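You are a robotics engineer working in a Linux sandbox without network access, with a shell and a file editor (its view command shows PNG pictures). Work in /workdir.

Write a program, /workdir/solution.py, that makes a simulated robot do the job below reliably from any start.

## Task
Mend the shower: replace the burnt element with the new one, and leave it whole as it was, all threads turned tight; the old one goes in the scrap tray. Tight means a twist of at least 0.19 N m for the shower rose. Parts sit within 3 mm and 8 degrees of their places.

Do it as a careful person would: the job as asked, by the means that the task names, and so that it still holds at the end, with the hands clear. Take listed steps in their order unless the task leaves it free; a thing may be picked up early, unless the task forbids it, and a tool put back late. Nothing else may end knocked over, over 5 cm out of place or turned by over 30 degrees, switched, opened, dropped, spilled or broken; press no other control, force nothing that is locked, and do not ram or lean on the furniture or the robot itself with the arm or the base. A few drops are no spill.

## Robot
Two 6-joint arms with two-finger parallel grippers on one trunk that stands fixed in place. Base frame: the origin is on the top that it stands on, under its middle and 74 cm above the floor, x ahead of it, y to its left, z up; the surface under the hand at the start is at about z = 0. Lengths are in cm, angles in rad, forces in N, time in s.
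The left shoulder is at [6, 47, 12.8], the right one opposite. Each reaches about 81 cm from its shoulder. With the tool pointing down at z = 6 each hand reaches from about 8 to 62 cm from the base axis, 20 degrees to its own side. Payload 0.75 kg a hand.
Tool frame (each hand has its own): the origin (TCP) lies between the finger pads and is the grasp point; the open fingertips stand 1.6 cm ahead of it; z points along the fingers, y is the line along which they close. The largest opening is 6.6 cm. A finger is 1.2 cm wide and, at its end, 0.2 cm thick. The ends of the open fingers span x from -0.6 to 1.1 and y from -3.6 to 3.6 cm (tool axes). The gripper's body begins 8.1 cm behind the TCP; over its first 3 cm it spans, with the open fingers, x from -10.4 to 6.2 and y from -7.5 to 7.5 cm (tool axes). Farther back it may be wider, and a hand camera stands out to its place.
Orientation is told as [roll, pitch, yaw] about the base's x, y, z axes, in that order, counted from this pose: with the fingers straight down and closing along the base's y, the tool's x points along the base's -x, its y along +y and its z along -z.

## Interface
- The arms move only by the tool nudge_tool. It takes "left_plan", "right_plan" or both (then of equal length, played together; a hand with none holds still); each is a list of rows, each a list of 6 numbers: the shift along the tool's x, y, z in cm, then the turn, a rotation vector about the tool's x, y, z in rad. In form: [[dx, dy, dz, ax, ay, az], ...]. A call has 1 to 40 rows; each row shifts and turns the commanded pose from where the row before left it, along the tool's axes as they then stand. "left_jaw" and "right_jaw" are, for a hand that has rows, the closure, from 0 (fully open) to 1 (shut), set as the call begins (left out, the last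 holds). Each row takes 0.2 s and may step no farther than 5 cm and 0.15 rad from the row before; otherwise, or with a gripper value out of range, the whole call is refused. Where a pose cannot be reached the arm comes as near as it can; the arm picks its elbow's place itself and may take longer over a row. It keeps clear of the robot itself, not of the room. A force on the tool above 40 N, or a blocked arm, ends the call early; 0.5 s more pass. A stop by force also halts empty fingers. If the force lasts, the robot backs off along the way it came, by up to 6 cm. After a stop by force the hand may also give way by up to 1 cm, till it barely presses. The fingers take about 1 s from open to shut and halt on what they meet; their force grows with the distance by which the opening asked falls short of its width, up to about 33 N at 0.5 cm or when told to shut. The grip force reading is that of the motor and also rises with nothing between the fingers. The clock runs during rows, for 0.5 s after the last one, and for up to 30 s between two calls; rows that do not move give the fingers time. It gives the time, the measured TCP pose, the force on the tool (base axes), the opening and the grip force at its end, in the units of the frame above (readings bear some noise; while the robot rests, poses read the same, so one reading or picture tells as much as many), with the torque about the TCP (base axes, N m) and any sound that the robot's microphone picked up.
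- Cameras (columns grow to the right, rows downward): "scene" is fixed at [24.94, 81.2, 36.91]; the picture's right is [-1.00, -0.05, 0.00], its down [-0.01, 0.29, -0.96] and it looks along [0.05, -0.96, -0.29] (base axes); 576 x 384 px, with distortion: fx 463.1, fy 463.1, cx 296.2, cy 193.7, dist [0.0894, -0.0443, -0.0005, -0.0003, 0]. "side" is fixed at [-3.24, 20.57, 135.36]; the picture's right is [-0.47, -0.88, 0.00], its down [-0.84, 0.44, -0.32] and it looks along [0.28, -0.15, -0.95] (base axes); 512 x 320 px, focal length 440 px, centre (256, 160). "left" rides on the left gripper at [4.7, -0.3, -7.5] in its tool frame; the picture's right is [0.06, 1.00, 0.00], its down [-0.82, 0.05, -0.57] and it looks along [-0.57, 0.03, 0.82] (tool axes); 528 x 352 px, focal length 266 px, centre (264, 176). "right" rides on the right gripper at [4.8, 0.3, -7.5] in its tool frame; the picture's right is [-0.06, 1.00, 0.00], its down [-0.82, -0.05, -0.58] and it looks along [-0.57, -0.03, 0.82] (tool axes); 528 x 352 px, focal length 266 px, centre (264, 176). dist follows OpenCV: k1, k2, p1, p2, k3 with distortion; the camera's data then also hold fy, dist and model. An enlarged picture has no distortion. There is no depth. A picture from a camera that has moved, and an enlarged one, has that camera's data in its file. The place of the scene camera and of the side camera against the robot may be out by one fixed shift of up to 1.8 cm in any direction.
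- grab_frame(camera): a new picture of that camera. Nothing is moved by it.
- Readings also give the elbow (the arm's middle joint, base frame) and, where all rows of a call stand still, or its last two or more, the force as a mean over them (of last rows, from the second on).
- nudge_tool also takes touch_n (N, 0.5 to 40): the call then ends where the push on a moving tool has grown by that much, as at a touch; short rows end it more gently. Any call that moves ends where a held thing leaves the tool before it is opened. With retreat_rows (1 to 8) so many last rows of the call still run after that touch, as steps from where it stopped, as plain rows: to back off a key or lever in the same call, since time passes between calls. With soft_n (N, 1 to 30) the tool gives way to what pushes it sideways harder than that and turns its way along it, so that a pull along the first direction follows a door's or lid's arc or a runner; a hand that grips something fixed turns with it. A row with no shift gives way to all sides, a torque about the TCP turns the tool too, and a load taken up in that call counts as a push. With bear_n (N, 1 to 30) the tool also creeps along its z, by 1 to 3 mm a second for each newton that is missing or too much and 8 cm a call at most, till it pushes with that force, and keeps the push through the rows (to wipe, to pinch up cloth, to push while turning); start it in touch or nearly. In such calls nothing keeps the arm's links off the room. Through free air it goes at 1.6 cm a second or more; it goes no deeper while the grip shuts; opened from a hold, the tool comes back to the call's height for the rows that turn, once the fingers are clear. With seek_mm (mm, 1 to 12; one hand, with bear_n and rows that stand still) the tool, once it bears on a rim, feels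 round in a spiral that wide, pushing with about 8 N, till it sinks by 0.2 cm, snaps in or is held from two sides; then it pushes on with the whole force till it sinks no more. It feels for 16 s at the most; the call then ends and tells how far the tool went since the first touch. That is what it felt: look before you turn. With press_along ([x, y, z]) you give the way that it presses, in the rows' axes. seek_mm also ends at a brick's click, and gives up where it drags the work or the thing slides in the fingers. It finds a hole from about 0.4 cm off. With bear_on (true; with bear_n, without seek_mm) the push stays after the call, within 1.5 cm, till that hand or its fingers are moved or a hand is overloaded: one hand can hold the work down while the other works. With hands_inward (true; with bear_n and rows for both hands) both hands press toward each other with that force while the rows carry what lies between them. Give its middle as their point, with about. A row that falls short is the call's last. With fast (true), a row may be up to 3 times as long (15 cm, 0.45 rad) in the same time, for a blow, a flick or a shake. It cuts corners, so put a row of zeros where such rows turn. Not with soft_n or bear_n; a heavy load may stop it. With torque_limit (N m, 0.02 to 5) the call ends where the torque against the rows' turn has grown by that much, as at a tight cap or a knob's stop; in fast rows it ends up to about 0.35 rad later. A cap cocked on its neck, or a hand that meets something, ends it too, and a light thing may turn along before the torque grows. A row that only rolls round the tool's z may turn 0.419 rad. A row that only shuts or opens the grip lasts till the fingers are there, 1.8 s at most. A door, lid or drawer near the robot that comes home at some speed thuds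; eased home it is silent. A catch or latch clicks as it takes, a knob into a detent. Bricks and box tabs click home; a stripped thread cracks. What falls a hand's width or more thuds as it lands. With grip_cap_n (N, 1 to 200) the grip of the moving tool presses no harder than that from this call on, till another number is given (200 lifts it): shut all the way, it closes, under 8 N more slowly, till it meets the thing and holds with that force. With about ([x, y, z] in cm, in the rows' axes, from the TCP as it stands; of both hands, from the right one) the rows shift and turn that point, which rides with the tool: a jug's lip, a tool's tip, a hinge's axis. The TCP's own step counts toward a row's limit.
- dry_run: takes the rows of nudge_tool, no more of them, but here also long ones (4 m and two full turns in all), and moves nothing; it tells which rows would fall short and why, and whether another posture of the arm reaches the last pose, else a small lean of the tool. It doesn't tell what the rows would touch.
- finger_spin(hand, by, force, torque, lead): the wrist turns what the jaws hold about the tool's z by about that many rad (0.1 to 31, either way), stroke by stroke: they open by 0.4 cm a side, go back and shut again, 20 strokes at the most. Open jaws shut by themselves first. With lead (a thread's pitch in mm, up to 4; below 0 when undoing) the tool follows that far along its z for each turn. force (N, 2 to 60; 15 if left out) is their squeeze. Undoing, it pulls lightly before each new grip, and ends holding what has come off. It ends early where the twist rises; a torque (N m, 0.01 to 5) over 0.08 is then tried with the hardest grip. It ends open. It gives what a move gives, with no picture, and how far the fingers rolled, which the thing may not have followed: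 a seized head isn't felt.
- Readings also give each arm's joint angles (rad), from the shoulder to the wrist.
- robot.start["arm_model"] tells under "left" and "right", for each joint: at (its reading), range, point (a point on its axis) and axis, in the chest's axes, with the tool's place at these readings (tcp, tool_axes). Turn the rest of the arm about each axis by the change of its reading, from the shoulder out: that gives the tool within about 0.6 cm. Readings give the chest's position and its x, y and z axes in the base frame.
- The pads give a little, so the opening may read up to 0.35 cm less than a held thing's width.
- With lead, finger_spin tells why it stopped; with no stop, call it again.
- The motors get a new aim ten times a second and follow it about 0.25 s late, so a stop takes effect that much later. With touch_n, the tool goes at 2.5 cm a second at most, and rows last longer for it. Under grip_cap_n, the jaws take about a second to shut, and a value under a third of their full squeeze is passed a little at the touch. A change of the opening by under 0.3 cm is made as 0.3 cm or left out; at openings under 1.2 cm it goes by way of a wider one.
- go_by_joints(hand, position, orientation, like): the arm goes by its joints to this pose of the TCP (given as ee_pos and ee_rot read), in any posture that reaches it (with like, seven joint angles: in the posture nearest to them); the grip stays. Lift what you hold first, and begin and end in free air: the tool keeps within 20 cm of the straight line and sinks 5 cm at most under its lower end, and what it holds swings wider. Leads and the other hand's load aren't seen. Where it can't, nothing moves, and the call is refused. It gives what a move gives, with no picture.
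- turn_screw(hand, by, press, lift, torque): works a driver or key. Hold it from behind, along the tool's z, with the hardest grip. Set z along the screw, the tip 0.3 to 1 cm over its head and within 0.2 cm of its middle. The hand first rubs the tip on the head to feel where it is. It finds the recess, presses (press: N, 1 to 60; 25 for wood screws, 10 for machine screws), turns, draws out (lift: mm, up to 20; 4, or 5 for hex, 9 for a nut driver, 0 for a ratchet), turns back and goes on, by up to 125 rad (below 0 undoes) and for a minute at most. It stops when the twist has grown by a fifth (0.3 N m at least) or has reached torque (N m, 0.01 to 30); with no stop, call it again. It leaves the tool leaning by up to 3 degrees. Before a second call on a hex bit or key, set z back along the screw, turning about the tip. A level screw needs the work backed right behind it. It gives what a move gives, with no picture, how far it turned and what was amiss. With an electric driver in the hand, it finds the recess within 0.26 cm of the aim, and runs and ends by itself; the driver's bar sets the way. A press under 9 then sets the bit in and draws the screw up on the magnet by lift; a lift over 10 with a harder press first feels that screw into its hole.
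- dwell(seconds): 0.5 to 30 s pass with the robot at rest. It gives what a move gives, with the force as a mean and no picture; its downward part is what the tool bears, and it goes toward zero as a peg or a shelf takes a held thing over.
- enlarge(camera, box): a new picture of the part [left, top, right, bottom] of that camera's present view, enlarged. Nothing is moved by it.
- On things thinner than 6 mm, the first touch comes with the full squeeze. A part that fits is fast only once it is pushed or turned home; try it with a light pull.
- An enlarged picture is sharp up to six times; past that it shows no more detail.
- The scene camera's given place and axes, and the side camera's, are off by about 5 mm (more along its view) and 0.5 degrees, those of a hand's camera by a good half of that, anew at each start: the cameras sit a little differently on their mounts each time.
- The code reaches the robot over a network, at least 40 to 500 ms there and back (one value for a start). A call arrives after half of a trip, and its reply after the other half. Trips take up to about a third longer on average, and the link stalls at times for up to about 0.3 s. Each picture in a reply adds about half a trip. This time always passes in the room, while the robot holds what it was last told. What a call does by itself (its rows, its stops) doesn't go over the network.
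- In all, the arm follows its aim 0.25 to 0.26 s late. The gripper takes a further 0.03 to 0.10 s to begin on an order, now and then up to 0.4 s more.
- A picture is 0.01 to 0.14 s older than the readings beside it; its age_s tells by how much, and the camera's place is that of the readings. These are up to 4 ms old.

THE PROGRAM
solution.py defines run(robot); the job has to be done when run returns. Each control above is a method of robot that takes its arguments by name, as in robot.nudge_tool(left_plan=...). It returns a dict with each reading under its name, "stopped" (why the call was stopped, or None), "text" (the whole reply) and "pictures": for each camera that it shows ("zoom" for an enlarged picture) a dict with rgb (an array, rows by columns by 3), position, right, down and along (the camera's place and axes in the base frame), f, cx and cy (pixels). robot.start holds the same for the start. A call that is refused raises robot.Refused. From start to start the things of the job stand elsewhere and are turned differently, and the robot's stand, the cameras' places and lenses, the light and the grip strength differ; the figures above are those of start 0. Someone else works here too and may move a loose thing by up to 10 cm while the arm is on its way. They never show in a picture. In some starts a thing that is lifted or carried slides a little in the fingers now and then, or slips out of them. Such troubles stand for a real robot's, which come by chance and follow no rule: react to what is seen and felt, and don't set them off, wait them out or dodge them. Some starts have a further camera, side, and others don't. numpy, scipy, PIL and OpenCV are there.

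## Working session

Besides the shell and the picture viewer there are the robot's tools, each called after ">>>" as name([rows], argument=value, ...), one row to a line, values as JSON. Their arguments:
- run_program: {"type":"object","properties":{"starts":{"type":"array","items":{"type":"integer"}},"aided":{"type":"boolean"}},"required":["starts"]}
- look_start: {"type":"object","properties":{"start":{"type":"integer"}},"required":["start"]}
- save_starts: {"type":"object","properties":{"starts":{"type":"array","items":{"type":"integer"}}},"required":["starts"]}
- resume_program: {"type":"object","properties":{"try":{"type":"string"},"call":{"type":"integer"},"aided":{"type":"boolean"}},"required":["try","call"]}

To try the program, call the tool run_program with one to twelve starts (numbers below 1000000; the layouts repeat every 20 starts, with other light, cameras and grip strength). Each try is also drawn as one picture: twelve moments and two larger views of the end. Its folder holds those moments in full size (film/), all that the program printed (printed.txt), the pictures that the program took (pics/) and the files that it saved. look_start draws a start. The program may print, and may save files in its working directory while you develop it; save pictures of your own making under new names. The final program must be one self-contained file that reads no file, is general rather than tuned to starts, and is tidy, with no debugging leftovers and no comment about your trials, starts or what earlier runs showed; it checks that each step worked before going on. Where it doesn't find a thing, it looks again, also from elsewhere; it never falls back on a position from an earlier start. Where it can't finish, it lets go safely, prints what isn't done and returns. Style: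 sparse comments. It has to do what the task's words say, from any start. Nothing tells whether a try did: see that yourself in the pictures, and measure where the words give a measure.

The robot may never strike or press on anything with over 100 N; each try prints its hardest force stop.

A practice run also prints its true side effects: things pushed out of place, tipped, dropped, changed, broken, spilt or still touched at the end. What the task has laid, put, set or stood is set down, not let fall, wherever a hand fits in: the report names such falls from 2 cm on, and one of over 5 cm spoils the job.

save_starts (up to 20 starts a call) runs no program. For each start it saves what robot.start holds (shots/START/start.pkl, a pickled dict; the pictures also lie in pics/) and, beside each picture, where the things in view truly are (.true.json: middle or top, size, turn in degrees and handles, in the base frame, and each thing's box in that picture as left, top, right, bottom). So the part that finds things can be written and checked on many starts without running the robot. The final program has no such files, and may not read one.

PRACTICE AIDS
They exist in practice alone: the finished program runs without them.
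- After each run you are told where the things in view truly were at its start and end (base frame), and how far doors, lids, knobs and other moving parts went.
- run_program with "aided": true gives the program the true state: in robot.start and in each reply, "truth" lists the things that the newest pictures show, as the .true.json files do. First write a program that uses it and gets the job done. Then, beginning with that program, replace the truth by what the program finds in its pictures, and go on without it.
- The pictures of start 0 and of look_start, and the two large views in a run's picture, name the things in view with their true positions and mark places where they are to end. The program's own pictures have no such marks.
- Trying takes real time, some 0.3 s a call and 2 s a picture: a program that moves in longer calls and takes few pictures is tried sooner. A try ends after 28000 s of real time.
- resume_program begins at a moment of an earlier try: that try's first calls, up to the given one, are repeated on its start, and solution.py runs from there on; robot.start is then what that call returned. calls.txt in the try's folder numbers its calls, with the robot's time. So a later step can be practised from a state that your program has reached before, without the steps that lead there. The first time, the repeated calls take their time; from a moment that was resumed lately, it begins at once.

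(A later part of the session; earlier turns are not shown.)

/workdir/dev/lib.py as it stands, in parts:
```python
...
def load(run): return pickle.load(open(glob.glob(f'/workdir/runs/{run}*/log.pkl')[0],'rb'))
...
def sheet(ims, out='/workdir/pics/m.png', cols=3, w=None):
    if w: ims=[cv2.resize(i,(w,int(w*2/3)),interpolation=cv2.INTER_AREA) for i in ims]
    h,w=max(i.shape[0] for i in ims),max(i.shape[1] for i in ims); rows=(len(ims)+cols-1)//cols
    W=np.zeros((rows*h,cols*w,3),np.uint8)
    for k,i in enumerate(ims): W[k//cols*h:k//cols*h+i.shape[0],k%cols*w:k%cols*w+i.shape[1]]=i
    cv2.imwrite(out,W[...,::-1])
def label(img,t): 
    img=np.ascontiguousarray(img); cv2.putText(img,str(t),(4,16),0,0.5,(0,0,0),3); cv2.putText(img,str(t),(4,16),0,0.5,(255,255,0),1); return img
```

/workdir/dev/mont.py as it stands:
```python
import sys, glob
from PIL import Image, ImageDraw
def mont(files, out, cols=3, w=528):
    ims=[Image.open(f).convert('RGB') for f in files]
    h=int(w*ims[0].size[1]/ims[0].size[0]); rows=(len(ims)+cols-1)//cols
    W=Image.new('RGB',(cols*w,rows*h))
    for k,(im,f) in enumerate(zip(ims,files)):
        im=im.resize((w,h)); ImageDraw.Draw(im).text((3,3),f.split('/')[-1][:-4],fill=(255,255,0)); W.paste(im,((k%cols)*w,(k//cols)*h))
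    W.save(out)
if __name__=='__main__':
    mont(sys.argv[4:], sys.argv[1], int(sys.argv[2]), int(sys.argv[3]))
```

```bash
cd /workdir; cat src/a_geom.py src/b_view.py dev/lib.py
```

```text
"""Mends an electric shower: swaps its burnt element for the new one.

Lengths are in cm. Poses are 4x4 matrices. The hand cameras find every part by
fitting its known outline to the picture.
"""
import cv2
import numpy as np
from scipy import ndimage
from scipy.optimize import least_squares
from scipy.spatial import cKDTree
from scipy.spatial.transform import Rotation

X, Y, Z = np.eye(3)
TOOL_DOWN = np.diag([-1.0, 1.0, -1.0])


class Trouble(Exception):
    """A step did not work."""


# ---------------------------------------------------------------- geometry

def rot(vector):
    return cv2.Rodrigues(np.asarray(vector, float).reshape(3))[0]


def rotvec(matrix):
    return Rotation.from_matrix(matrix[:3, :3]).as_rotvec()


def frame(place=(0, 0, 0), axes=np.eye(3)):
    T = np.eye(4)
    T[:3, :3], T[:3, 3] = axes, place
    return T


def inv(T):
    return frame(-T[:3, :3].T @ T[:3, 3], T[:3, :3].T)


def apply(T, points):
    return np.asarray(points, float) @ T[:3, :3].T + T[:3, 3]


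def twist(x):
    return frame(x[:3], rot(x[3:6]))


def untwist(T):
    return np.r_[T[:3, 3], rotvec(T)]


def shifted(T, by):
    return frame(T[:3, 3] + by, T[:3, :3])


def unit(v):
    return v / np.maximum(np.linalg.norm(v, axis=-1, keepdims=True), 1e-9)


def length(v):
    return float(np.linalg.norm(v))


def wrap(angle, period=2 * np.pi):
    return (angle + period / 2) % period - period / 2


def heading(v):
    return float(np.arctan2(v[1], v[0]))


def level(angle):
    return np.array([np.cos(angle), np.sin(angle), 0.0])


def angle_between(a, b):
    return float(np.arccos(np.clip(unit(a) @ unit(b), -1, 1)))


def turn_onto(a, b):
    """The smallest rotation that takes direction a to direction b."""
    return rot(unit(np.cross(a, b)) * angle_between(a, b))


def tool_axes(azimuth, lean=0.0, roll=0.0):
    """Fingers down, their tips swung by lean toward azimuth, then rolled."""
    return rot(Z * azimuth) @ rot(-Y * lean) @ TOOL_DOWN @ rot(Z * roll)


# ---------------------------------------------------------------- pictures

class View:
    """A picture and the pose of its camera (x right, y down, z along)."""

    def __init__(self, picture, pose=None):
        self.rgb = np.asarray(picture['rgb'])
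        self.height, self.width = self.rgb.shape[:2]
        self.f = picture['f']
        self.centre = np.array([picture['cx'], picture['cy']]) - 0.5
        self.dist = picture.get('dist')
        if pose is None:
            u, _, v = np.linalg.svd(np.array([picture[k] for k in ('right', 'down', 'along')]).T)
            pose = frame(picture['position'], u @ v)
        self.pose = pose
        self.hidden = np.zeros((self.height, self.width), bool)
        self.log = np.log(cv2.GaussianBlur(self.rgb.astype(np.float32), (0, 0), 0.8) + 15)
        self._slopes = None

    def project(self, points):
        p = apply(inv(self.pose), points)
        xy = p[..., :2] / np.maximum(p[..., 2:], 0.1)
        if self.dist is not None:
            r2 = np.minimum((xy ** 2).sum(-1, keepdims=True), 1)
            xy = xy * (1 + self.dist[0] * r2 + self.dist[1] * r2 ** 2)
        return self.centre + self.f * xy

    def rays(self, pixels):
        xy = (np.asarray(pixels, float) - self.centre) / self.f
        if self.dist is not None:
            r2 = (xy ** 2).sum(-1, keepdims=True)
            xy = xy / (1 + self.dist[0] * r2 + self.dist[1] * r2 ** 2)
        return unit(np.concatenate([xy, np.ones_like(xy[..., :1])], -1)) @ self.pose[:3, :3].T

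    def on_plane(self, pixels, z):
        rays, eye = self.rays(pixels), self.pose[:3, 3]
        return eye + rays * (z - eye[2]) / np.minimum(rays[..., 2:], -0.02)

    def scale_at(self, point):
        """Pixels per cm at that point."""
        return self.f / max(apply(inv(self.pose), point)[2], 1.0)

    def shows(self, pixels, margin=2):
        u, v = np.rint(pixels[..., 0]).astype(int), np.rint(pixels[..., 1]).astype(int)
        inside = (u >= margin) & (u < self.width - margin) & (v >= margin) & (v < self.height - margin)
        return inside & ~self.hidden[np.clip(v, 0, self.height - 1), np.clip(u, 0, self.width - 1)]

    def sample(self, image, pixels):
        grid = np.asarray(pixels, np.float32).reshape(-1, pixels.shape[-2], 2)
        out = cv2.remap(image, grid, None, cv2.INTER_LINEAR, borderMode=cv2.BORDER_REPLICATE)
        return out.reshape(pixels.shape[:-1] + image.shape[2:])

    def slopes(self):
        """Picture gradients of brightness and of two colour contrasts."""
        if self._slopes is None:
            r, g, b = cv2.split(self.log)
            soft = [cv2.GaussianBlur(c, (0, 0), 1.0) for c in (2 * (r - g), 1.2 * (r + g - 2 * b))]
            image = cv2.merge([(r + g + b) / 3] + soft)
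            self._slopes = [cv2.Sobel(image, cv2.CV_32F, dx, 1 - dx, scale=0.125) for dx in (1, 0)]
        return self._slopes

    def hide(self, points, grow=0):
        """Marks the convex outline of these points as covered."""
        mask = np.zeros(self.hidden.shape, np.uint8)
        hull = cv2.convexHull(np.clip(self.project(points), -9000, 9000).astype(np.int32))
        cv2.fillConvexPoly(mask, hull, 1)
        if grow:
            cv2.polylines(mask, [hull], True, 1, 2 * int(grow) + 1)
        self.hidden |= mask > 0


# ---------------------------------------------------------------- outline fitting
# An edge is an array of rows: point, tangent, direction toward its brighter side (or zeros).

def segment(a, b, count, bright=(0, 0, 0)):
    a, b = np.array(a, float), np.array(b, float)
    points = a + (np.arange(count)[:, None] + 0.5) / count * (b - a)
    return np.hstack([points, np.tile(np.r_[unit(b - a), bright], (count, 1))])


def ring(radius, z, count, bright=0, centre=(0, 0)):
    """bright is +1 where the outside is the brighter, -1 for the inside."""
    a = np.arange(count) * 2 * np.pi / count
    out = np.c_[np.cos(a), np.sin(a), 0 * a]
    return np.hstack([out * radius + [*centre, z], np.cross(Z, out), out * bright])


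def flanks(eye, low, high, count, bright=0, centre=(0, 0)):
    """The two outline edges of a cone from (radius, z) low to high, as seen from eye."""
    (r0, z0), (r1, z1) = low, high
    middle = np.array([*centre, 0.0])
    eye = eye - middle
    cosine = (r0 + (r1 - r0) / (z1 - z0) * (eye[2] - z0)) / max(length(eye[:2]), 1e-6)
    if abs(cosine) > 0.97:
        return np.zeros((0, 9))
    sides = [level(heading(eye) + s * np.arccos(cosine)) for s in (1, -1)]
    return np.vstack([segment(middle + d * r0 + Z * z0, middle + d * r1 + Z * z1, count, d * bright)
                      for d in sides])


def box_edges(eye, low, high, spacing, outline_only=False):
    """The edges of a box that face the eye."""
    edges, ends = [], np.array([low, high], float)
    facing = np.array([eye < ends[0], eye > ends[1]])
    for k in range(3):
        i, j = (k + 1) % 3, (k + 2) % 3
        for si in (0, 1):
            for sj in (0, 1):
                faces = int(facing[si, i]) + int(facing[sj, j])
                if faces == 1 or (faces == 2 and not outline_only):
                    a = np.zeros(3)
                    a[i], a[j], a[k] = ends[si, i], ends[sj, j], ends[0, k]
                    b = a.copy()
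                    b[k] = ends[1, k]
                    inset = 0.06 * (b - a)
                    edges.append(segment(a + inset, b - inset, max(2, int(length(b - a) / spacing))))
    return np.vstack(edges) if edges else np.zeros((0, 9))


def in_lathe(points, profile, centre=(0, 0)):
    """Whether points lie inside a solid of revolution given by (radius, z) pairs."""
    radii, heights = np.array(profile).T
    radius = np.hypot(points[..., 0] - centre[0], points[..., 1] - centre[1])
    return radius < np.interp(points[..., 2], heights, radii, left=0, right=0)


def in_box(points, low, high):
    return np.all((points > low) & (points < high), -1)


def unhidden(edges, eye, solid, reach):
    steps = 0.12 + reach * np.linspace(0, 1, 48) ** 1.5
    path = edges[:, None, :3] + unit(eye - edges[:, :3])[:, None] * steps[:, None]
    return edges[~solid(path).any(1)]


def outline(view, model, pose):
    """The model's visible edges with their pixels, normals and expected contrast signs."""
    edges = model(apply(inv(pose), view.pose[:3, 3]))
    pixels = view.project(apply(pose, edges[:, :3]))
    along = view.project(apply(pose, edges[:, :3] + 0.01 * edges[:, 3:6])) - pixels
    normals = unit(along[:, ::-1] * [1, -1])
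    toward = view.project(apply(pose, edges[:, :3] + 0.01 * edges[:, 6:9])) - pixels
    return edges, pixels, normals, np.sign((toward * normals).sum(1))


def contrast(view, pixels, normals, signs):
    """Edge strength across the normals; pixels has one row of places for each edge point."""
    gx, gy = (view.sample(g, pixels) for g in view.slopes())
    nx, ny = normals[:, 0, None, None], normals[:, 1, None, None]
    across, along = gx * nx + gy * ny, gy * nx - gx * ny
    strength = np.linalg.norm(across, axis=-1) - 0.7 * np.linalg.norm(along, axis=-1)
    wrong = across[..., 0] * signs[:, None] < 0
    return np.where(wrong | ~view.shows(pixels), 0, np.maximum(strength, 0))


def match_edges(view, model, pose, reach):
    """Looks for each visible edge point within reach pixels across the edge."""
    edges, pixels, normals, signs = outline(view, model, pose)
    seen = view.shows(pixels, 3)
    edges, pixels, normals, signs = edges[seen], pixels[seen], normals[seen], signs[seen]
    if not len(edges):
        return edges, pixels, normals, np.zeros(0)
    steps = np.arange(-reach - 1, reach + 1.01, 0.5)
    c = contrast(view, pixels[:, None] + normals[:, None] * steps[:, None], normals, signs)
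    before, here, after = c[:, :-2], c[:, 1:-1], c[:, 2:]
    merit = here / (here + 0.04) * np.exp(-0.5 * (steps[1:-1] / reach) ** 2)
    merit[(here < before) | (here < after)] = 0
    rows, best = np.arange(len(c)), merit.argmax(1)
    b, h, a = before[rows, best], here[rows, best], after[rows, best]
    offset = steps[1:-1][best] + 0.25 * np.clip((a - b) / np.maximum(2 * h - a - b, 1e-6), -1, 1)
    weights = np.where((merit[rows, best] > 0) & (h > 0.008), h / (h + 0.02), 0)
    return edges, pixels + normals * offset[:, None], normals, weights


class Fit:
    def __init__(self, pose, support, count):
        self.pose, self.support, self.count = pose, support, count


def fit_outline(view, model, pose, spread, reaches=(8, 5, 3, 2), prior=None):
    """Refines a pose on the picture's edges; spread is how far it may be from prior, in its own axes."""
    prior = pose if prior is None else prior
    spread = np.asarray(spread, float)
    for reach in reaches:
        edges, found, normals, weights = match_edges(view, model, pose, reach)
        if np.count_nonzero(weights) < 10:
            return Fit(pose, 0.0, len(edges))
        for _ in range(4):
            def misses(x):
                return ((view.project(apply(pose @ twist(x), edges[:, :3])) - found) * normals).sum(1)
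            miss = misses(np.zeros(6))
            slope = np.array([misses(step) - miss for step in np.eye(6) * 1e-4]).T * 1e4
            w = 0.5 * weights / (1 + (miss / (0.35 * reach)) ** 2) ** 2
            normal = slope.T @ (slope * w[:, None]) + np.diag(spread ** -2)
            pull = slope.T @ (w * miss) + untwist(inv(prior) @ pose) / spread ** 2
            pose = pose @ twist(-np.linalg.solve(normal, pull))
    edges, found, normals, weights = match_edges(view, model, pose, 2)
    miss = ((view.project(apply(pose, edges[:, :3])) - found) * normals).sum(1)
    return Fit(pose, float(np.mean((weights > 0.4) & (abs(miss) < 1.3))) if len(edges) else 0.0, len(edges))


def search_outline(view, model, poses, reach, keep=3):
    """Slides each pose across the picture by up to reach cm; gives the best placings."""
    results = []
    for pose in poses:
        _, pixels, normals, signs = outline(view, model, pose)
        if len(pixels) < 10:
            continue
        pick = slice(None, None, max(1, len(pixels) // 120))
        scale = view.scale_at(pose[:3, 3])
        steps = np.arange(-reach * scale, reach * scale + 0.1, max(2.0, reach * scale / 22))
        moves = np.stack(np.meshgrid(steps, steps), -1).reshape(-1, 2)
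        c = contrast(view, pixels[pick, None] + moves, normals[pick], signs[pick])
        score = (c / (c + 0.02)).mean(0)
        eye, spot = view.pose[:3, 3], view.project(pose[:3, 3])
        swing = turn_onto(view.rays(spot), view.rays(spot + moves[score.argmax()]))
        results.append((score.max(), frame(eye + swing @ (pose[:3, 3] - eye), pose[:3, :3])))
    return [pose for _, pose in sorted(results, key=lambda r: -r[0])[:keep]]

import glob, pickle, sys, os
src=''.join(open(f).read() for f in sorted(glob.glob('/workdir/src/*.py')))
exec(compile(src,'<src>','exec'))
np.set_printoptions(precision=3, suppress=True, linewidth=200)
def load(run): return pickle.load(open(glob.glob(f'/workdir/runs/{run}*/log.pkl')[0],'rb'))
def readpose(r,h): return frame(r[h+'_ee_pos'], Rotation.from_euler('xyz', r[h+'_ee_rot']).as_matrix()@TOOL_DOWN)
def draw(view, model=None, pose=None, img=None, color=(255,0,255), k=1):
    if img is None:
        img=view.rgb.copy(); img[view.hidden]=img[view.hidden]//2+np.uint8([0,0,90])
        if k!=1: img=cv2.resize(img,None,fx=k,fy=k,interpolation=cv2.INTER_CUBIC)
    if model is not None:
        e,px,n,s=outline(view,model,pose)
        for p in px[view.shows(px)]: cv2.circle(img,(int(round((p[0]+.5)*k-.5)),int(round((p[1]+.5)*k-.5))),1 if k>1 else 0,color,-1); 
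        if k==1:
            for p in px[view.shows(px)]: img[int(round(p[1])):int(round(p[1]))+2,int(round(p[0])):int(round(p[0]))+2]=color
    return img
def sheet(ims, out='/workdir/pics/m.png', cols=3, w=None):
    if w: ims=[cv2.resize(i,(w,int(w*2/3)),interpolation=cv2.INTER_AREA) for i in ims]
    h,w=max(i.shape[0] for i in ims),max(i.shape[1] for i in ims); rows=(len(ims)+cols-1)//cols
    W=np.zeros((rows*h,cols*w,3),np.uint8)
    for k,i in enumerate(ims): W[k//cols*h:k//cols*h+i.shape[0],k%cols*w:k%cols*w+i.shape[1]]=i
    cv2.imwrite(out,W[...,::-1])
def label(img,t): 
    img=np.ascontiguousarray(img); cv2.putText(img,str(t),(4,16),0,0.5,(0,0,0),3); cv2.putText(img,str(t),(4,16),0,0.5,(255,255,0),1); return img
```

```bash
cd /workdir; cat dev/base0.py dev/kin.py dev/ctl0.py dev/f2.py
```

```text
import numpy as np, cv2, pickle, time, os, sys
from scipy.spatial.transform import Rotation as Rot
np.set_printoptions(precision=3, suppress=True, linewidth=200)
R0 = np.diag([-1., 1., -1.])
def R_of(rpy): return Rot.from_euler('xyz', rpy).as_matrix() @ R0
def rpy_of(R): return Rot.from_matrix(R @ R0).as_euler('xyz')
def rv(v): return Rot.from_rotvec(v).as_matrix()
def logR(R): return Rot.from_matrix(R).as_rotvec()
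def pose(r, h): return np.array(r[h+'_ee_pos'], float), R_of(r[h+'_ee_rot'])
def rows_between(p0, Ra, p1, Rb, step=3.0, astep=0.12):
    w = logR(Ra.T @ Rb)
    n = max(1, int(np.ceil(max(np.linalg.norm(p1-p0)/step, np.linalg.norm(w)/astep))))
    rows = []; R = Ra
    for i in range(n):
        rows.append([float(x) for x in list(R.T @ (p1-p0)/n) + list(w/n)])
        R = R @ rv(w/n)
    return rows
def show(tag, r, h='right'):
    print(tag, 't=%.1f'%r['time'], r[h+'_ee_pos'], r[h+'_ee_rot'], 'F', r[h+'_contact_force'], 'T', r[h+'_ft_torque'], 'w', r[h+'_grip_width'], r[h+'_gripper_force'], 'STOP:' if r['stopped'] else '', r['stopped'] or '', list(r.get('pictures', {})))

class Rig:
    def __init__(s, robot):
        s.robot = robot; s.r = robot.start; s.log = []; s.shots = []
        s.cmd = {h: pose(s.r, h) for h in ('left', 'right')} if 'left_ee_pos' in s.r else None
        if s.cmd is None:
            s.r = robot.dwell(seconds=0.5); s.cmd = {h: pose(s.r, h) for h in ('left', 'right')}
    def rec(s, tag, r, h='right', quiet=False):
        s.r = r; s.log.append((tag, {k: v for k, v in r.items() if k != 'pictures'}, dict(s.cmd)))
        if not quiet: show(tag, r, h)
        return r
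    def go(s, h, p, R=None, step=3.0, hold=0, quiet=False, **kw):
        p0, Ra = s.cmd[h]; p = np.array(p, float)
        if R is None: R = Ra
        elif np.shape(R) == (3,): R = R_of(R)
        rows = rows_between(p0, Ra, p, R, step) + [[0]*6]*hold
        if 'jaw' in kw: kw[h+'_jaw'] = kw.pop('jaw')
        s.cmd[h] = (p, R)
        for i in range(0, len(rows), 40):
            r = s.robot.nudge_tool(**{h+'_plan': rows[i:i+40]}, **kw)
            if r['stopped']: break
        s.rec('go %s' % np.round(p, 2), r, h, quiet)
        if r['stopped']: s.cmd[h] = pose(r, h)
        return r
    def jaw(s, h, v, **kw):
        r = s.robot.nudge_tool(**{h+'_plan': [[0]*6]*2, h+'_jaw': v}, **kw); return s.rec('jaw %.2f' % v, r, h)
    def joints(s, h, p, rpy, **kw):
        r = s.robot.go_by_joints(hand=h, position=list(map(float,p)), orientation=list(map(float,rpy)), **kw); s.cmd[h] = (np.array(p, float), R_of(rpy)); return s.rec('gbj', r, h)
    def pic(s, cam, box=None, tag=''):
        r = s.robot.enlarge(camera=cam, box=[int(b) for b in box]) if box is not None else s.robot.grab_frame(camera=cam)
        p = list(r['pictures'].values())[0]
        s.shots.append(dict(cam=cam, box=box, tag=tag, pic=p, r=s.log[-1][1] if s.log else None, truth=r.get('truth')))
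        return p
    def truth(s, name):
        r = s.robot.grab_frame(camera='side')
        for t in r['truth']:
            if t['name'] == name: return t
    def save(s):
        pickle.dump(dict(log=s.log, shots=s.shots, start={k: v for k, v in s.robot.start.items() if k != 'pictures'}), open('log.pkl', 'wb'))
def look_R(p_cam_target, az, tilt):
    pass
import numpy as np
from scipy.spatial.transform import Rotation as Rot
def rv(v): return Rot.from_rotvec(v).as_matrix()
def logR(R): return Rot.from_matrix(R).as_rotvec()
J6=[0,1,3,4,5,6]
class Kin:
    def __init__(s, m, chest):
        s.at=np.array(m['at'])[J6]; s.pt=np.array(m['point'])[J6]+chest; s.ax=np.array(m['axis'])[J6]
        s.ax/=np.linalg.norm(s.ax,axis=1)[:,None]
        s.tcp=np.array(m['tcp'])+chest; u,_,v=np.linalg.svd(np.array(m['tool_axes']).T); s.R=u@v; s.rng=np.array(m['range'])[J6]
    def fk(s,q,jac=False):
        R=np.eye(3); t=np.zeros(3); A=[];P=[]
        for i in range(6):
            A.append(R@s.ax[i]); P.append(R@s.pt[i]+t)
            Ri=rv(s.ax[i]*(q[i]-s.at[i])); t=R@(s.pt[i]-Ri@s.pt[i])+t; R=R@Ri
        p=R@s.tcp+t
        if not jac: return p,R@s.R
        A=np.array(A);P=np.array(P)
        return p,R@s.R,np.vstack([np.cross(A,p-P).T,A.T])
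    def ik(s,p,R,q):
        q=np.array(q,float)
        for _ in range(50):
            pp,RR,J=s.fk(q,True); e=np.r_[p-pp,logR(R@RR.T)]
            W=np.diag([1,1,1,20,20,20.]); dq=np.linalg.solve((W@J).T@(W@J)+1e-3*np.eye(6),(W@J).T@(W@e)); q+=dq*min(1,0.3/max(abs(dq).max(),1e-9))
            if abs(dq).max()<1e-6: break
        return q
from scipy.optimize import least_squares
from scipy.spatial import cKDTree
from scipy import ndimage as ndi
BAND = np.array([0.003, 0.011, 0.005, 0.003, 0.005, 0.004])
def dots(p):
    g=p['rgb'].astype(np.float32).mean(2); bg=cv2.morphologyEx(g,cv2.MORPH_CLOSE,cv2.getStructuringElement(cv2.MORPH_ELLIPSE,(15,15)))
    d=(bg-g)/np.maximum(bg,1); m=(d>0.35)&(bg>100); lab,n=ndi.label(m); out=[]
    for i,sl in enumerate(ndi.find_objects(lab)):
        a=(lab[sl]==i+1)
        if 4<a.sum()<160 and a.sum()>0.5*a.size and max(a.shape)<2*min(a.shape):
            s2=tuple(slice(max(s.start-2,0),s.stop+2) for s in sl); w=np.clip(d[s2]-0.15,0,1); cy,cx=ndi.center_of_mass(w); out.append((cx+s2[1].start,cy+s2[0].start))
    out=np.array(out); t=cKDTree(out); dd,_=t.query(out,4); return out[dd[:,3]<45]
def cam(p): return np.array(p['position']),np.array([p['right'],p['down'],p['along']]).T
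def back(p,uv,z):
    c,R=cam(p); d=np.c_[(uv[:,0]-p['cx'])/p['f'],(uv[:,1]-p['cy'])/p['f'],np.ones(len(uv))]@R.T; return c+d*((z-c[2])/d[:,2:])
def proj(p,X):
    c,R=cam(p); Y=(X-c)@R; return np.c_[p['cx']+p['f']*Y[:,0]/Y[:,2],p['cy']+p['f']*Y[:,1]/Y[:,2]]
MD=np.array([[r*np.cos(a),r*np.sin(a),0] for k,r in enumerate([0.5,1.04,1.58,2.12]) for a in np.radians(30+np.arange(6*(k+1))*60/(k+1))])
def rose_pnp(p,z=14.7):
    uv=dots(p); P=back(p,uv,z); best=None
    for a in np.radians(np.arange(0,60,6)):
        x=np.r_[np.median(P,0),0,0,a]
        for it in range(4):
            idx=cKDTree(proj(p,MD@rv(x[3:]).T+x[:3])).query(uv)[1]
            res=least_squares(lambda x:(proj(p,MD[idx]@rv(x[3:]).T+x[:3])-uv).ravel(),x,loss='cauchy',max_nfev=10); x=res.x
        if best is None or res.cost<best.cost: best=res
    return best.x[:3], rv(best.x[3:])[:,2], len(uv), best.cost
class Rig2(Rig):
    def __init__(s, robot):
        super().__init__(robot)
        st = robot.start if 'arm_model' in robot.start else pickle.load(open('/workdir/shots/0/start.pkl','rb'))
        s.K = {h: Kin(st['arm_model'][h], np.array(st['chest position'])) for h in ('left','right')}
        s.u = {h: np.zeros(6) for h in s.K}; s.fix = {h: (np.zeros(3), np.eye(3)) for h in s.K}
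    def q(s, h): return s.K[h].ik(*pose(s.r, h), np.array(s.r[h+'_joint angles'])[J6])
    def true(s, h):
        p, R = pose(s.r, h); return p + s.fix[h][0], s.fix[h][1] @ R
    def to(s, h, p, R=None, tol=0.08, n=6, step=3.0, **kw):
        if R is None: R = s.true(h)[1]
        elif np.shape(R) == (3,): R = R_of(R)
        p = np.array(p, float) - s.fix[h][0]; R = s.fix[h][1].T @ R; K = s.K[h]
        for it in range(n):
            pm, Rm = pose(s.r, h); ea = np.linalg.norm(logR(R @ Rm.T))
            if np.linalg.norm(p-pm) < tol and ea < 0.015: break
            q = s.q(h); J = K.fk(q, True)[2]
            if np.linalg.norm(p-pm) > 2 or ea > 0.1:
                Rc = R @ Rm.T @ s.cmd[h][1]; s.go(h, s.cmd[h][0] + p - pm, Rc, quiet=True, step=step, **kw); dq = s.q(h)-q
                s.u[h] = np.where(abs(dq) > 0.004, np.sign(dq)*BAND, 0)
            else:
                e = K.ik(p, R, q) - q
                if ea < 0.012: e = np.r_[np.linalg.solve(J[:3, :3], p-pm), 0, 0, 0]
                dc = e + np.clip(e/0.0015, -1, 1)*(BAND - np.sign(e)*s.u[h])
                d = J @ dc
                s.go(h, s.cmd[h][0] + d[:3], rv(d[3:]) @ s.cmd[h][1], quiet=True, step=0.5, hold=1, **kw); dq = s.q(h)-q
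                s.u[h] = np.clip(s.u[h] + dc - dq, -BAND, BAND)
            if s.r['stopped']: break
        pm, Rm = pose(s.r, h); print('to', np.round(p+s.fix[h][0],2), 'it', it, 'err', np.round(p-pm,2), '%.3f'%np.linalg.norm(logR(R @ Rm.T)), 'F', s.r[h+'_contact_force'], s.r['stopped'] or '')
        return s.r
    def calib_rose(s, S):
        c, n, k, cost = rose_pnp(s.pic('right', box=[160,10,370,170]))
        w = np.cross(n, [0,0,1]); Rf = rv(w); p, R = pose(s.r, 'right')
        s.fix['right'] = (S + Rf @ (p-c) - p, Rf); print('fix', s.fix['right'][0], np.degrees(w), k, cost)
def extra(r): print('   ', [l for l in r['text'].split('\n') if not l.startswith(('left_','right_','chest','time'))])
def spin(g, ang, dz=0, step=0.2, **kw):
    n = int(np.ceil(abs(ang)/step)); r = g.robot.nudge_tool(right_plan=[[0,0,dz/n,0,0,ang/n]]*n, **kw)
    p, R = g.cmd['right']; g.cmd['right'] = (p + R[:,2]*dz, R @ rv([0,0,ang])); g.rec('spin %.2f'%ang, r)
    if r['stopped']: g.cmd['right'] = pose(r, 'right')
    return r
def shift(g, d, h='right', step=0.5, **kw):
    r = g.go(h, g.cmd[h][0]+np.array(d,float), step=step, **kw); return r
def tr(g, *names):
    r = g.robot.grab_frame(camera='side'); r2 = g.robot.grab_frame(camera='scene'); seen=set()
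    for t in r['truth']+r2['truth']:
        if (not names or any(n in t['name'] for n in names)) and t['name'] not in seen: print('      ', {k:v for k,v in t.items()}); seen.add(t['name'])
FIX0 = (np.array([-0.39,-0.12,-0.04]), rv(np.radians([2.77,3.55,0])))
from lib import *
def fingers(w, d):
    a,b,c,t,zt,xt,xl=d
    def model(eye):
        E=[]
        for s in (1,-1):
            y=s*w/2
            E.append(segment((-xl+.1,y,zt),(xt-.1,y,zt),10,(0,-s,0)))
            E.append(segment((-xl-0.05*(a-xl),y,zt-0.05*(zt+2.5)),(-a,y,-2.5),24,(0,-s,0)))
            E.append(segment(np.array([xt,y+s*t,zt])*.93+.07*np.array([b,y+s*c,-1.2]),(b,y+s*c,-1.2),24,(1,0,0.3)))
        return np.vstack(E)
    return model
if __name__=='__main__':
    data=[]
    for run in ('014_start0','014_start1','014_start3'):
        for s in load(run)['shots']:
            if s['tag']=='finger' and s['box'] is not None:
                v=View(s['pic']); v.pose=inv(readpose(s['r'],s['cam']))@v.pose; data.append((run+s['cam'],v,s['r'][s['cam']+'_grip_width']))
    keys=sorted({d[0] for d in data}); d=np.array([1.9,1.5,1.2,0.15,1.6,0.6,0.6]); P={k:np.zeros(6) for k in keys}
    for k,v,w in data:
        if w>6:
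            p=search_outline(v,fingers(w,d),[np.eye(4)],0.6)[0]; P[k]=untwist(fit_outline(v,fingers(w,d),p,[.3,.3,.3,.005,.005,.005],(14,8,5)).pose)
    for reach in (14,10,6,4,3):
        M=[]
        for k,v,w in data:
            e0=fingers(w,d)(None); e,f,n,wt=match_edges(v,fingers(w,d),twist(P[k]),reach); idx=cKDTree(e0[:,:3]).query(e[:,:3])[1]; M.append((idx,f,n,wt))
        def res(x):
            dd=np.r_[x[:4],1.6,0.6,x[4]]; out=[]
            for (k,v,w),(idx,f,n,wt) in zip(data,M):
                p=x[5+6*keys.index(k):][:6]; out.append(wt*((v.project(apply(twist(p),fingers(w,dd)(None)[idx,:3]))-f)*n).sum(1))
            return np.concatenate(out+[x[5:]/np.tile([.3,.3,.3,.004,.004,.004],len(keys))])
        r=least_squares(res,np.r_[d[:4],d[6],np.concatenate([P[k] for k in keys])],loss='cauchy',f_scale=reach*.3,max_nfev=15)
        d=np.r_[r.x[:4],1.6,.6,r.x[4]]; P={k:r.x[5+6*i:][:6] for i,k in enumerate(keys)}
    print(d,np.median(abs(r.fun)))
    for k in keys: print(k,P[k][:3],np.degrees(P[k][3:]), [v.pose[:3,3] for kk,v,w in data if kk==k][0])
    sheet([draw(v,fingers(w,d),twist(P[k])) for k,v,w in data[9:12]])
```

```bash
cd /workdir; python3 dev/mont.py pics/m.png 2 700 start0/pics/000_scene.png start0/pics/000_right.png start0/pics/000_left.png start0/pics/000_side.png; cat shots/0/pics/000_side.true.json | python3 -c "
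import json,sys
for t in json.load(sys.stdin): print(t)
" 2>/dev/null || (ls shots/0 shots/0/pics; head -c 3000 shots/0/pics/*side*true*)
```

```text
time_s
things
```

View /workdir/pics/m.png

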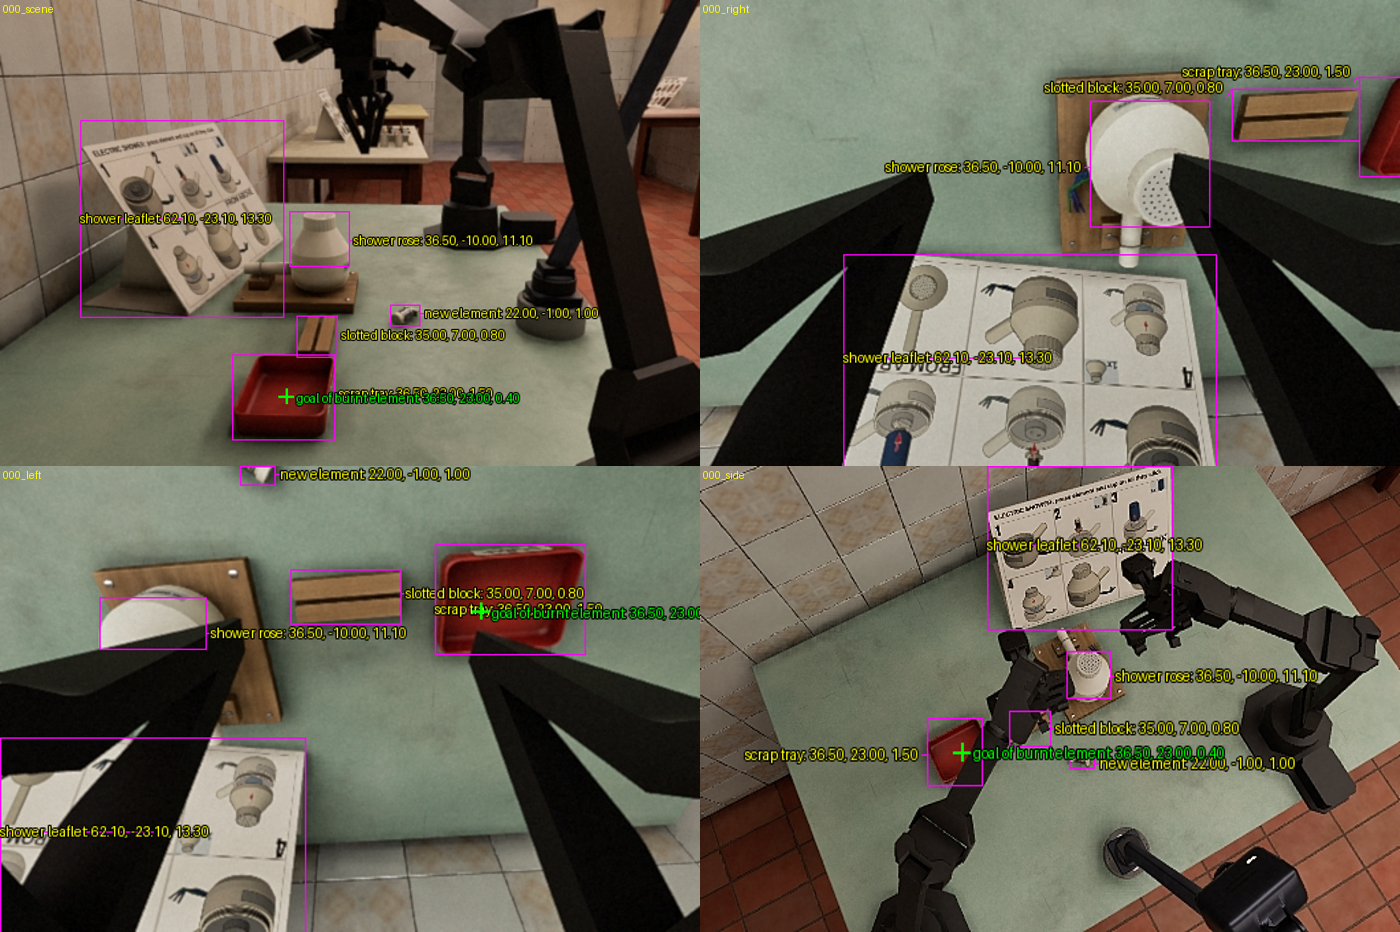

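```bash
cd /workdir/dev; cat > t1.py <<'E'
from lib import *
for run in ('011','012','013'):
    try: L=load(run)
    except Exception as e: print(run,e); continue
    print(run,[(i,s['cam'],s['tag'],s['box'] is not None) for i,s in enumerate(L['shots'])])
L=load('012')
sheet([label(s['pic']['rgb'].copy(),i) for i,s in enumerate(L['shots'])][:12],cols=3)
E
python3 t1.py
```

```text
011 [(0, 'right', '', False), (1, 'right', '', False), (2, 'scene', '', True), (3, 'right', '', False), (4, 'right', '', False), (5, 'right', '', False), (6, 'right', '', False), (7, 'right', '', True), (8, 'right', '', False), (9, 'right', '', True), (10, 'right', '', False), (11, 'right', '', True), (12, 'right', '', False), (13, 'right', '', True), (14, 'right', '', False), (15, 'right', '', False), (16, 'right', '', False), (17, 'scene', '', True)]
012 [(0, 'right', '', False), (1, 'right', '', True), (2, 'right', '', True), (3, 'right', '', True), (4, 'right', '', True), (5, 'right', '', True), (6, 'scene', '', True), (7, 'right', '', True), (8, 'scene', '', True), (9, 'right', '', True)]
013 []
```

View /workdir/pics/m.png

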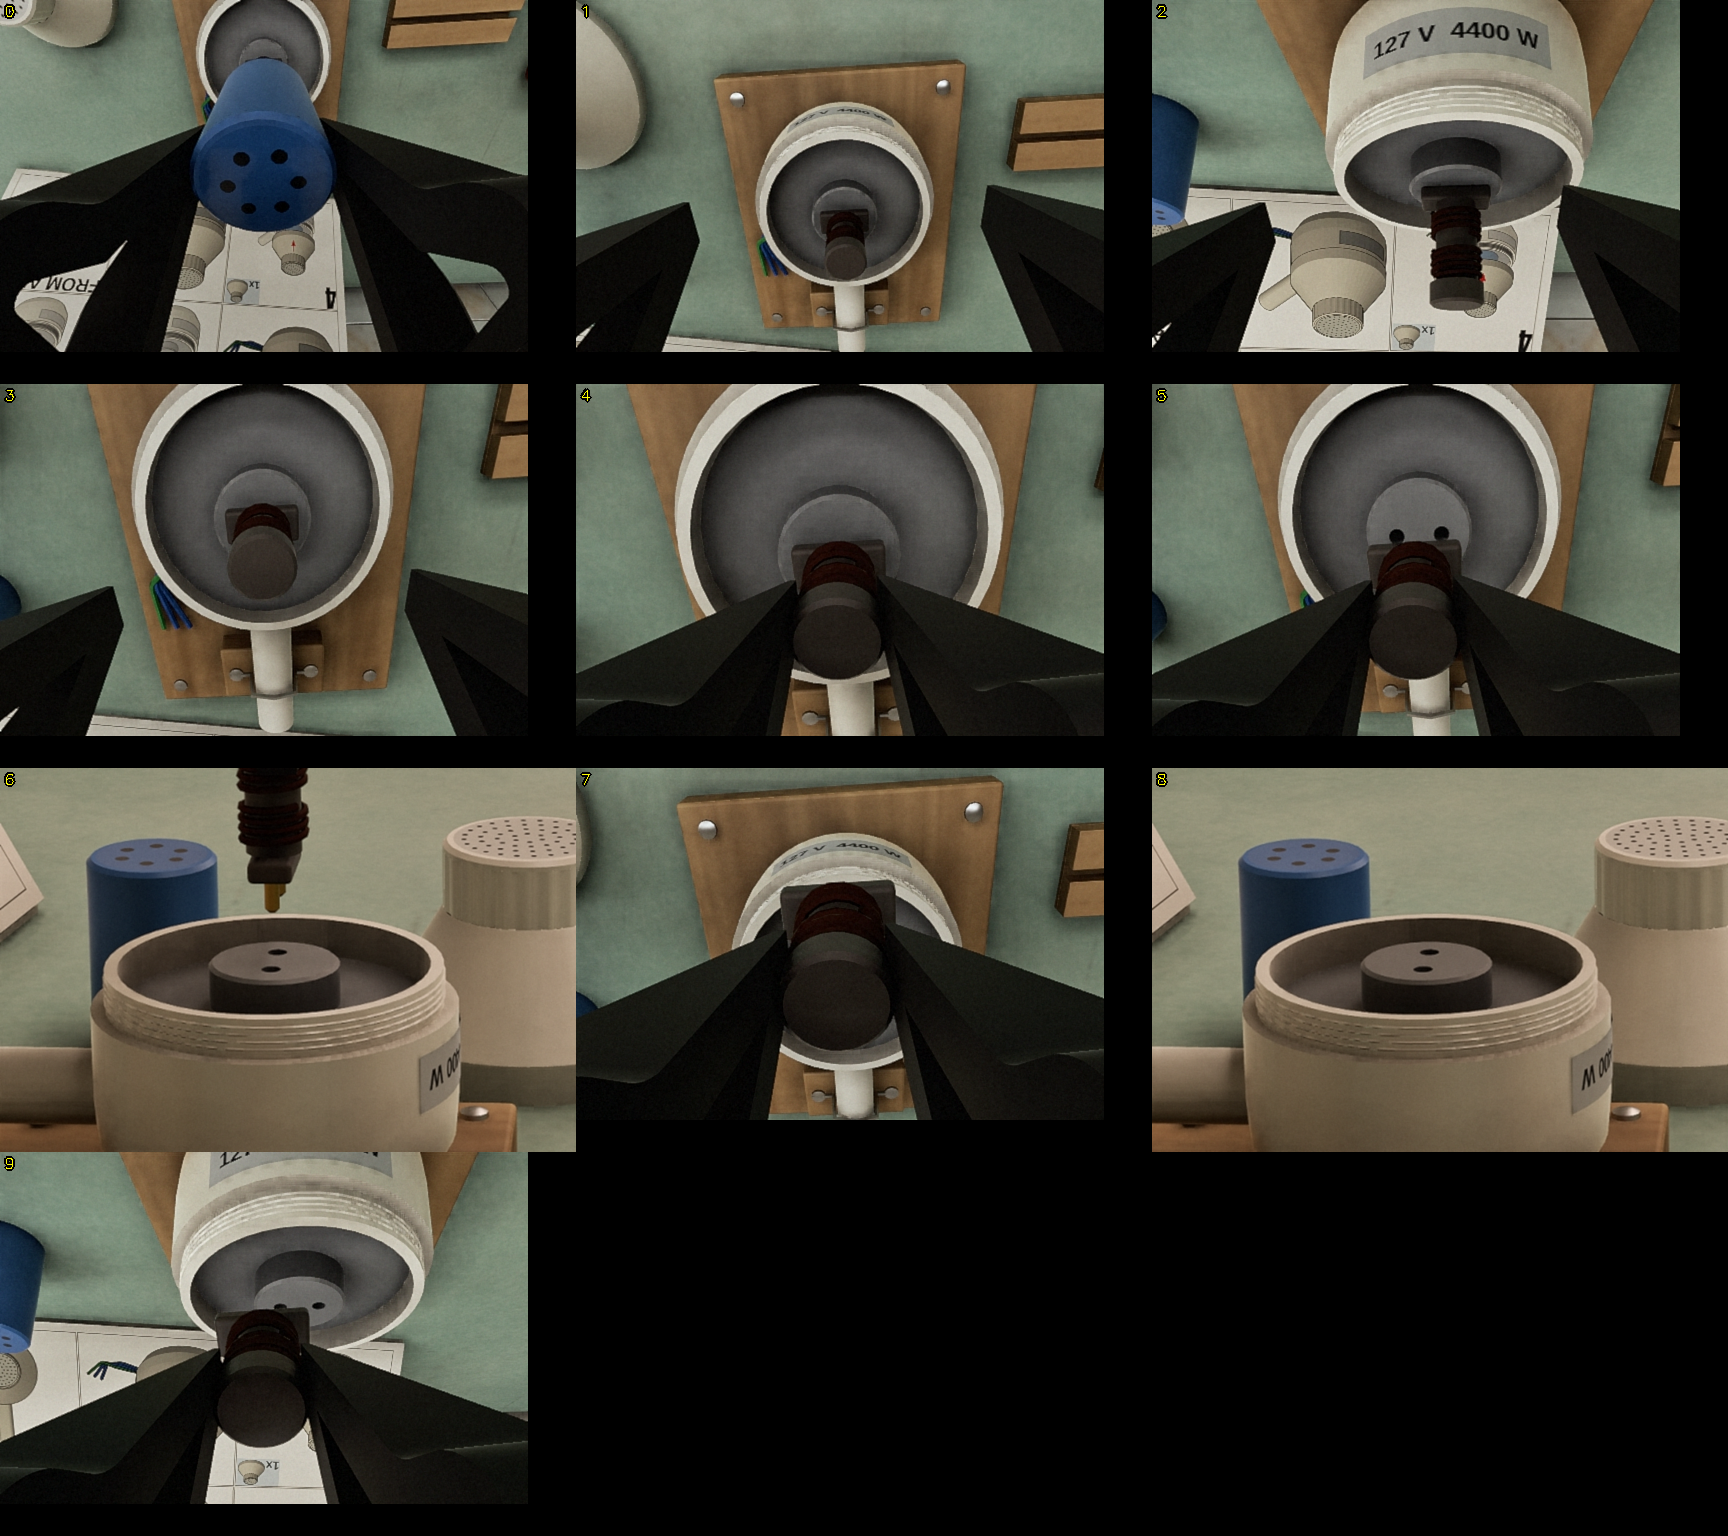

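```bash
cd /workdir/dev; cat > t1.py <<'E'
from lib import *
L=load('014_start0')
print([(i,s['cam'],s['tag'],s['box'] is not None) for i,s in enumerate(L['shots'])])
ims=[]
for i,s in enumerate(L['shots']):
    if s['tag']=='finger' and s['cam']=='right':
        im=(255*(s['pic']['rgb']/255.)**0.5).astype(np.uint8)
        ims.append(label(cv2.resize(im,None,fx=1.5,fy=1.5),i))
sheet(ims,cols=2)
E
python3 t1.py
```

```text
[(0, 'left', 'finger', False), (1, 'left', 'finger', True), (2, 'left', 'finger', False), (3, 'left', 'finger', True), (4, 'left', 'finger', False), (5, 'left', 'finger', True), (6, 'right', 'finger', False), (7, 'right', 'finger', True), (8, 'right', 'finger', False), (9, 'right', 'finger', True), (10, 'right', 'finger', False), (11, 'right', 'finger', True), (12, 'right', 'view', True), (13, 'right', 'view', True), (14, 'right', 'view', True), (15, 'right', 'view', True), (16, 'right', 'view', True), (17, 'right', 'view', True), (18, 'right', 'view', True), (19, 'right', 'view', True), (20, 'right', 'view', True), (21, 'right', 'view', True), (22, 'right', 'view', True), (23, 'right', 'view', True), (24, 'right', 'view', True), (25, 'left', 'view', True), (26, 'left', 'view', True), (27, 'left', 'view', True), (28, 'left', 'view', True), (29, 'left', 'view', True), (30, 'left', 'view', True), (31, 'left', 'view', True), (32, 'left', 'view', True)]
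```

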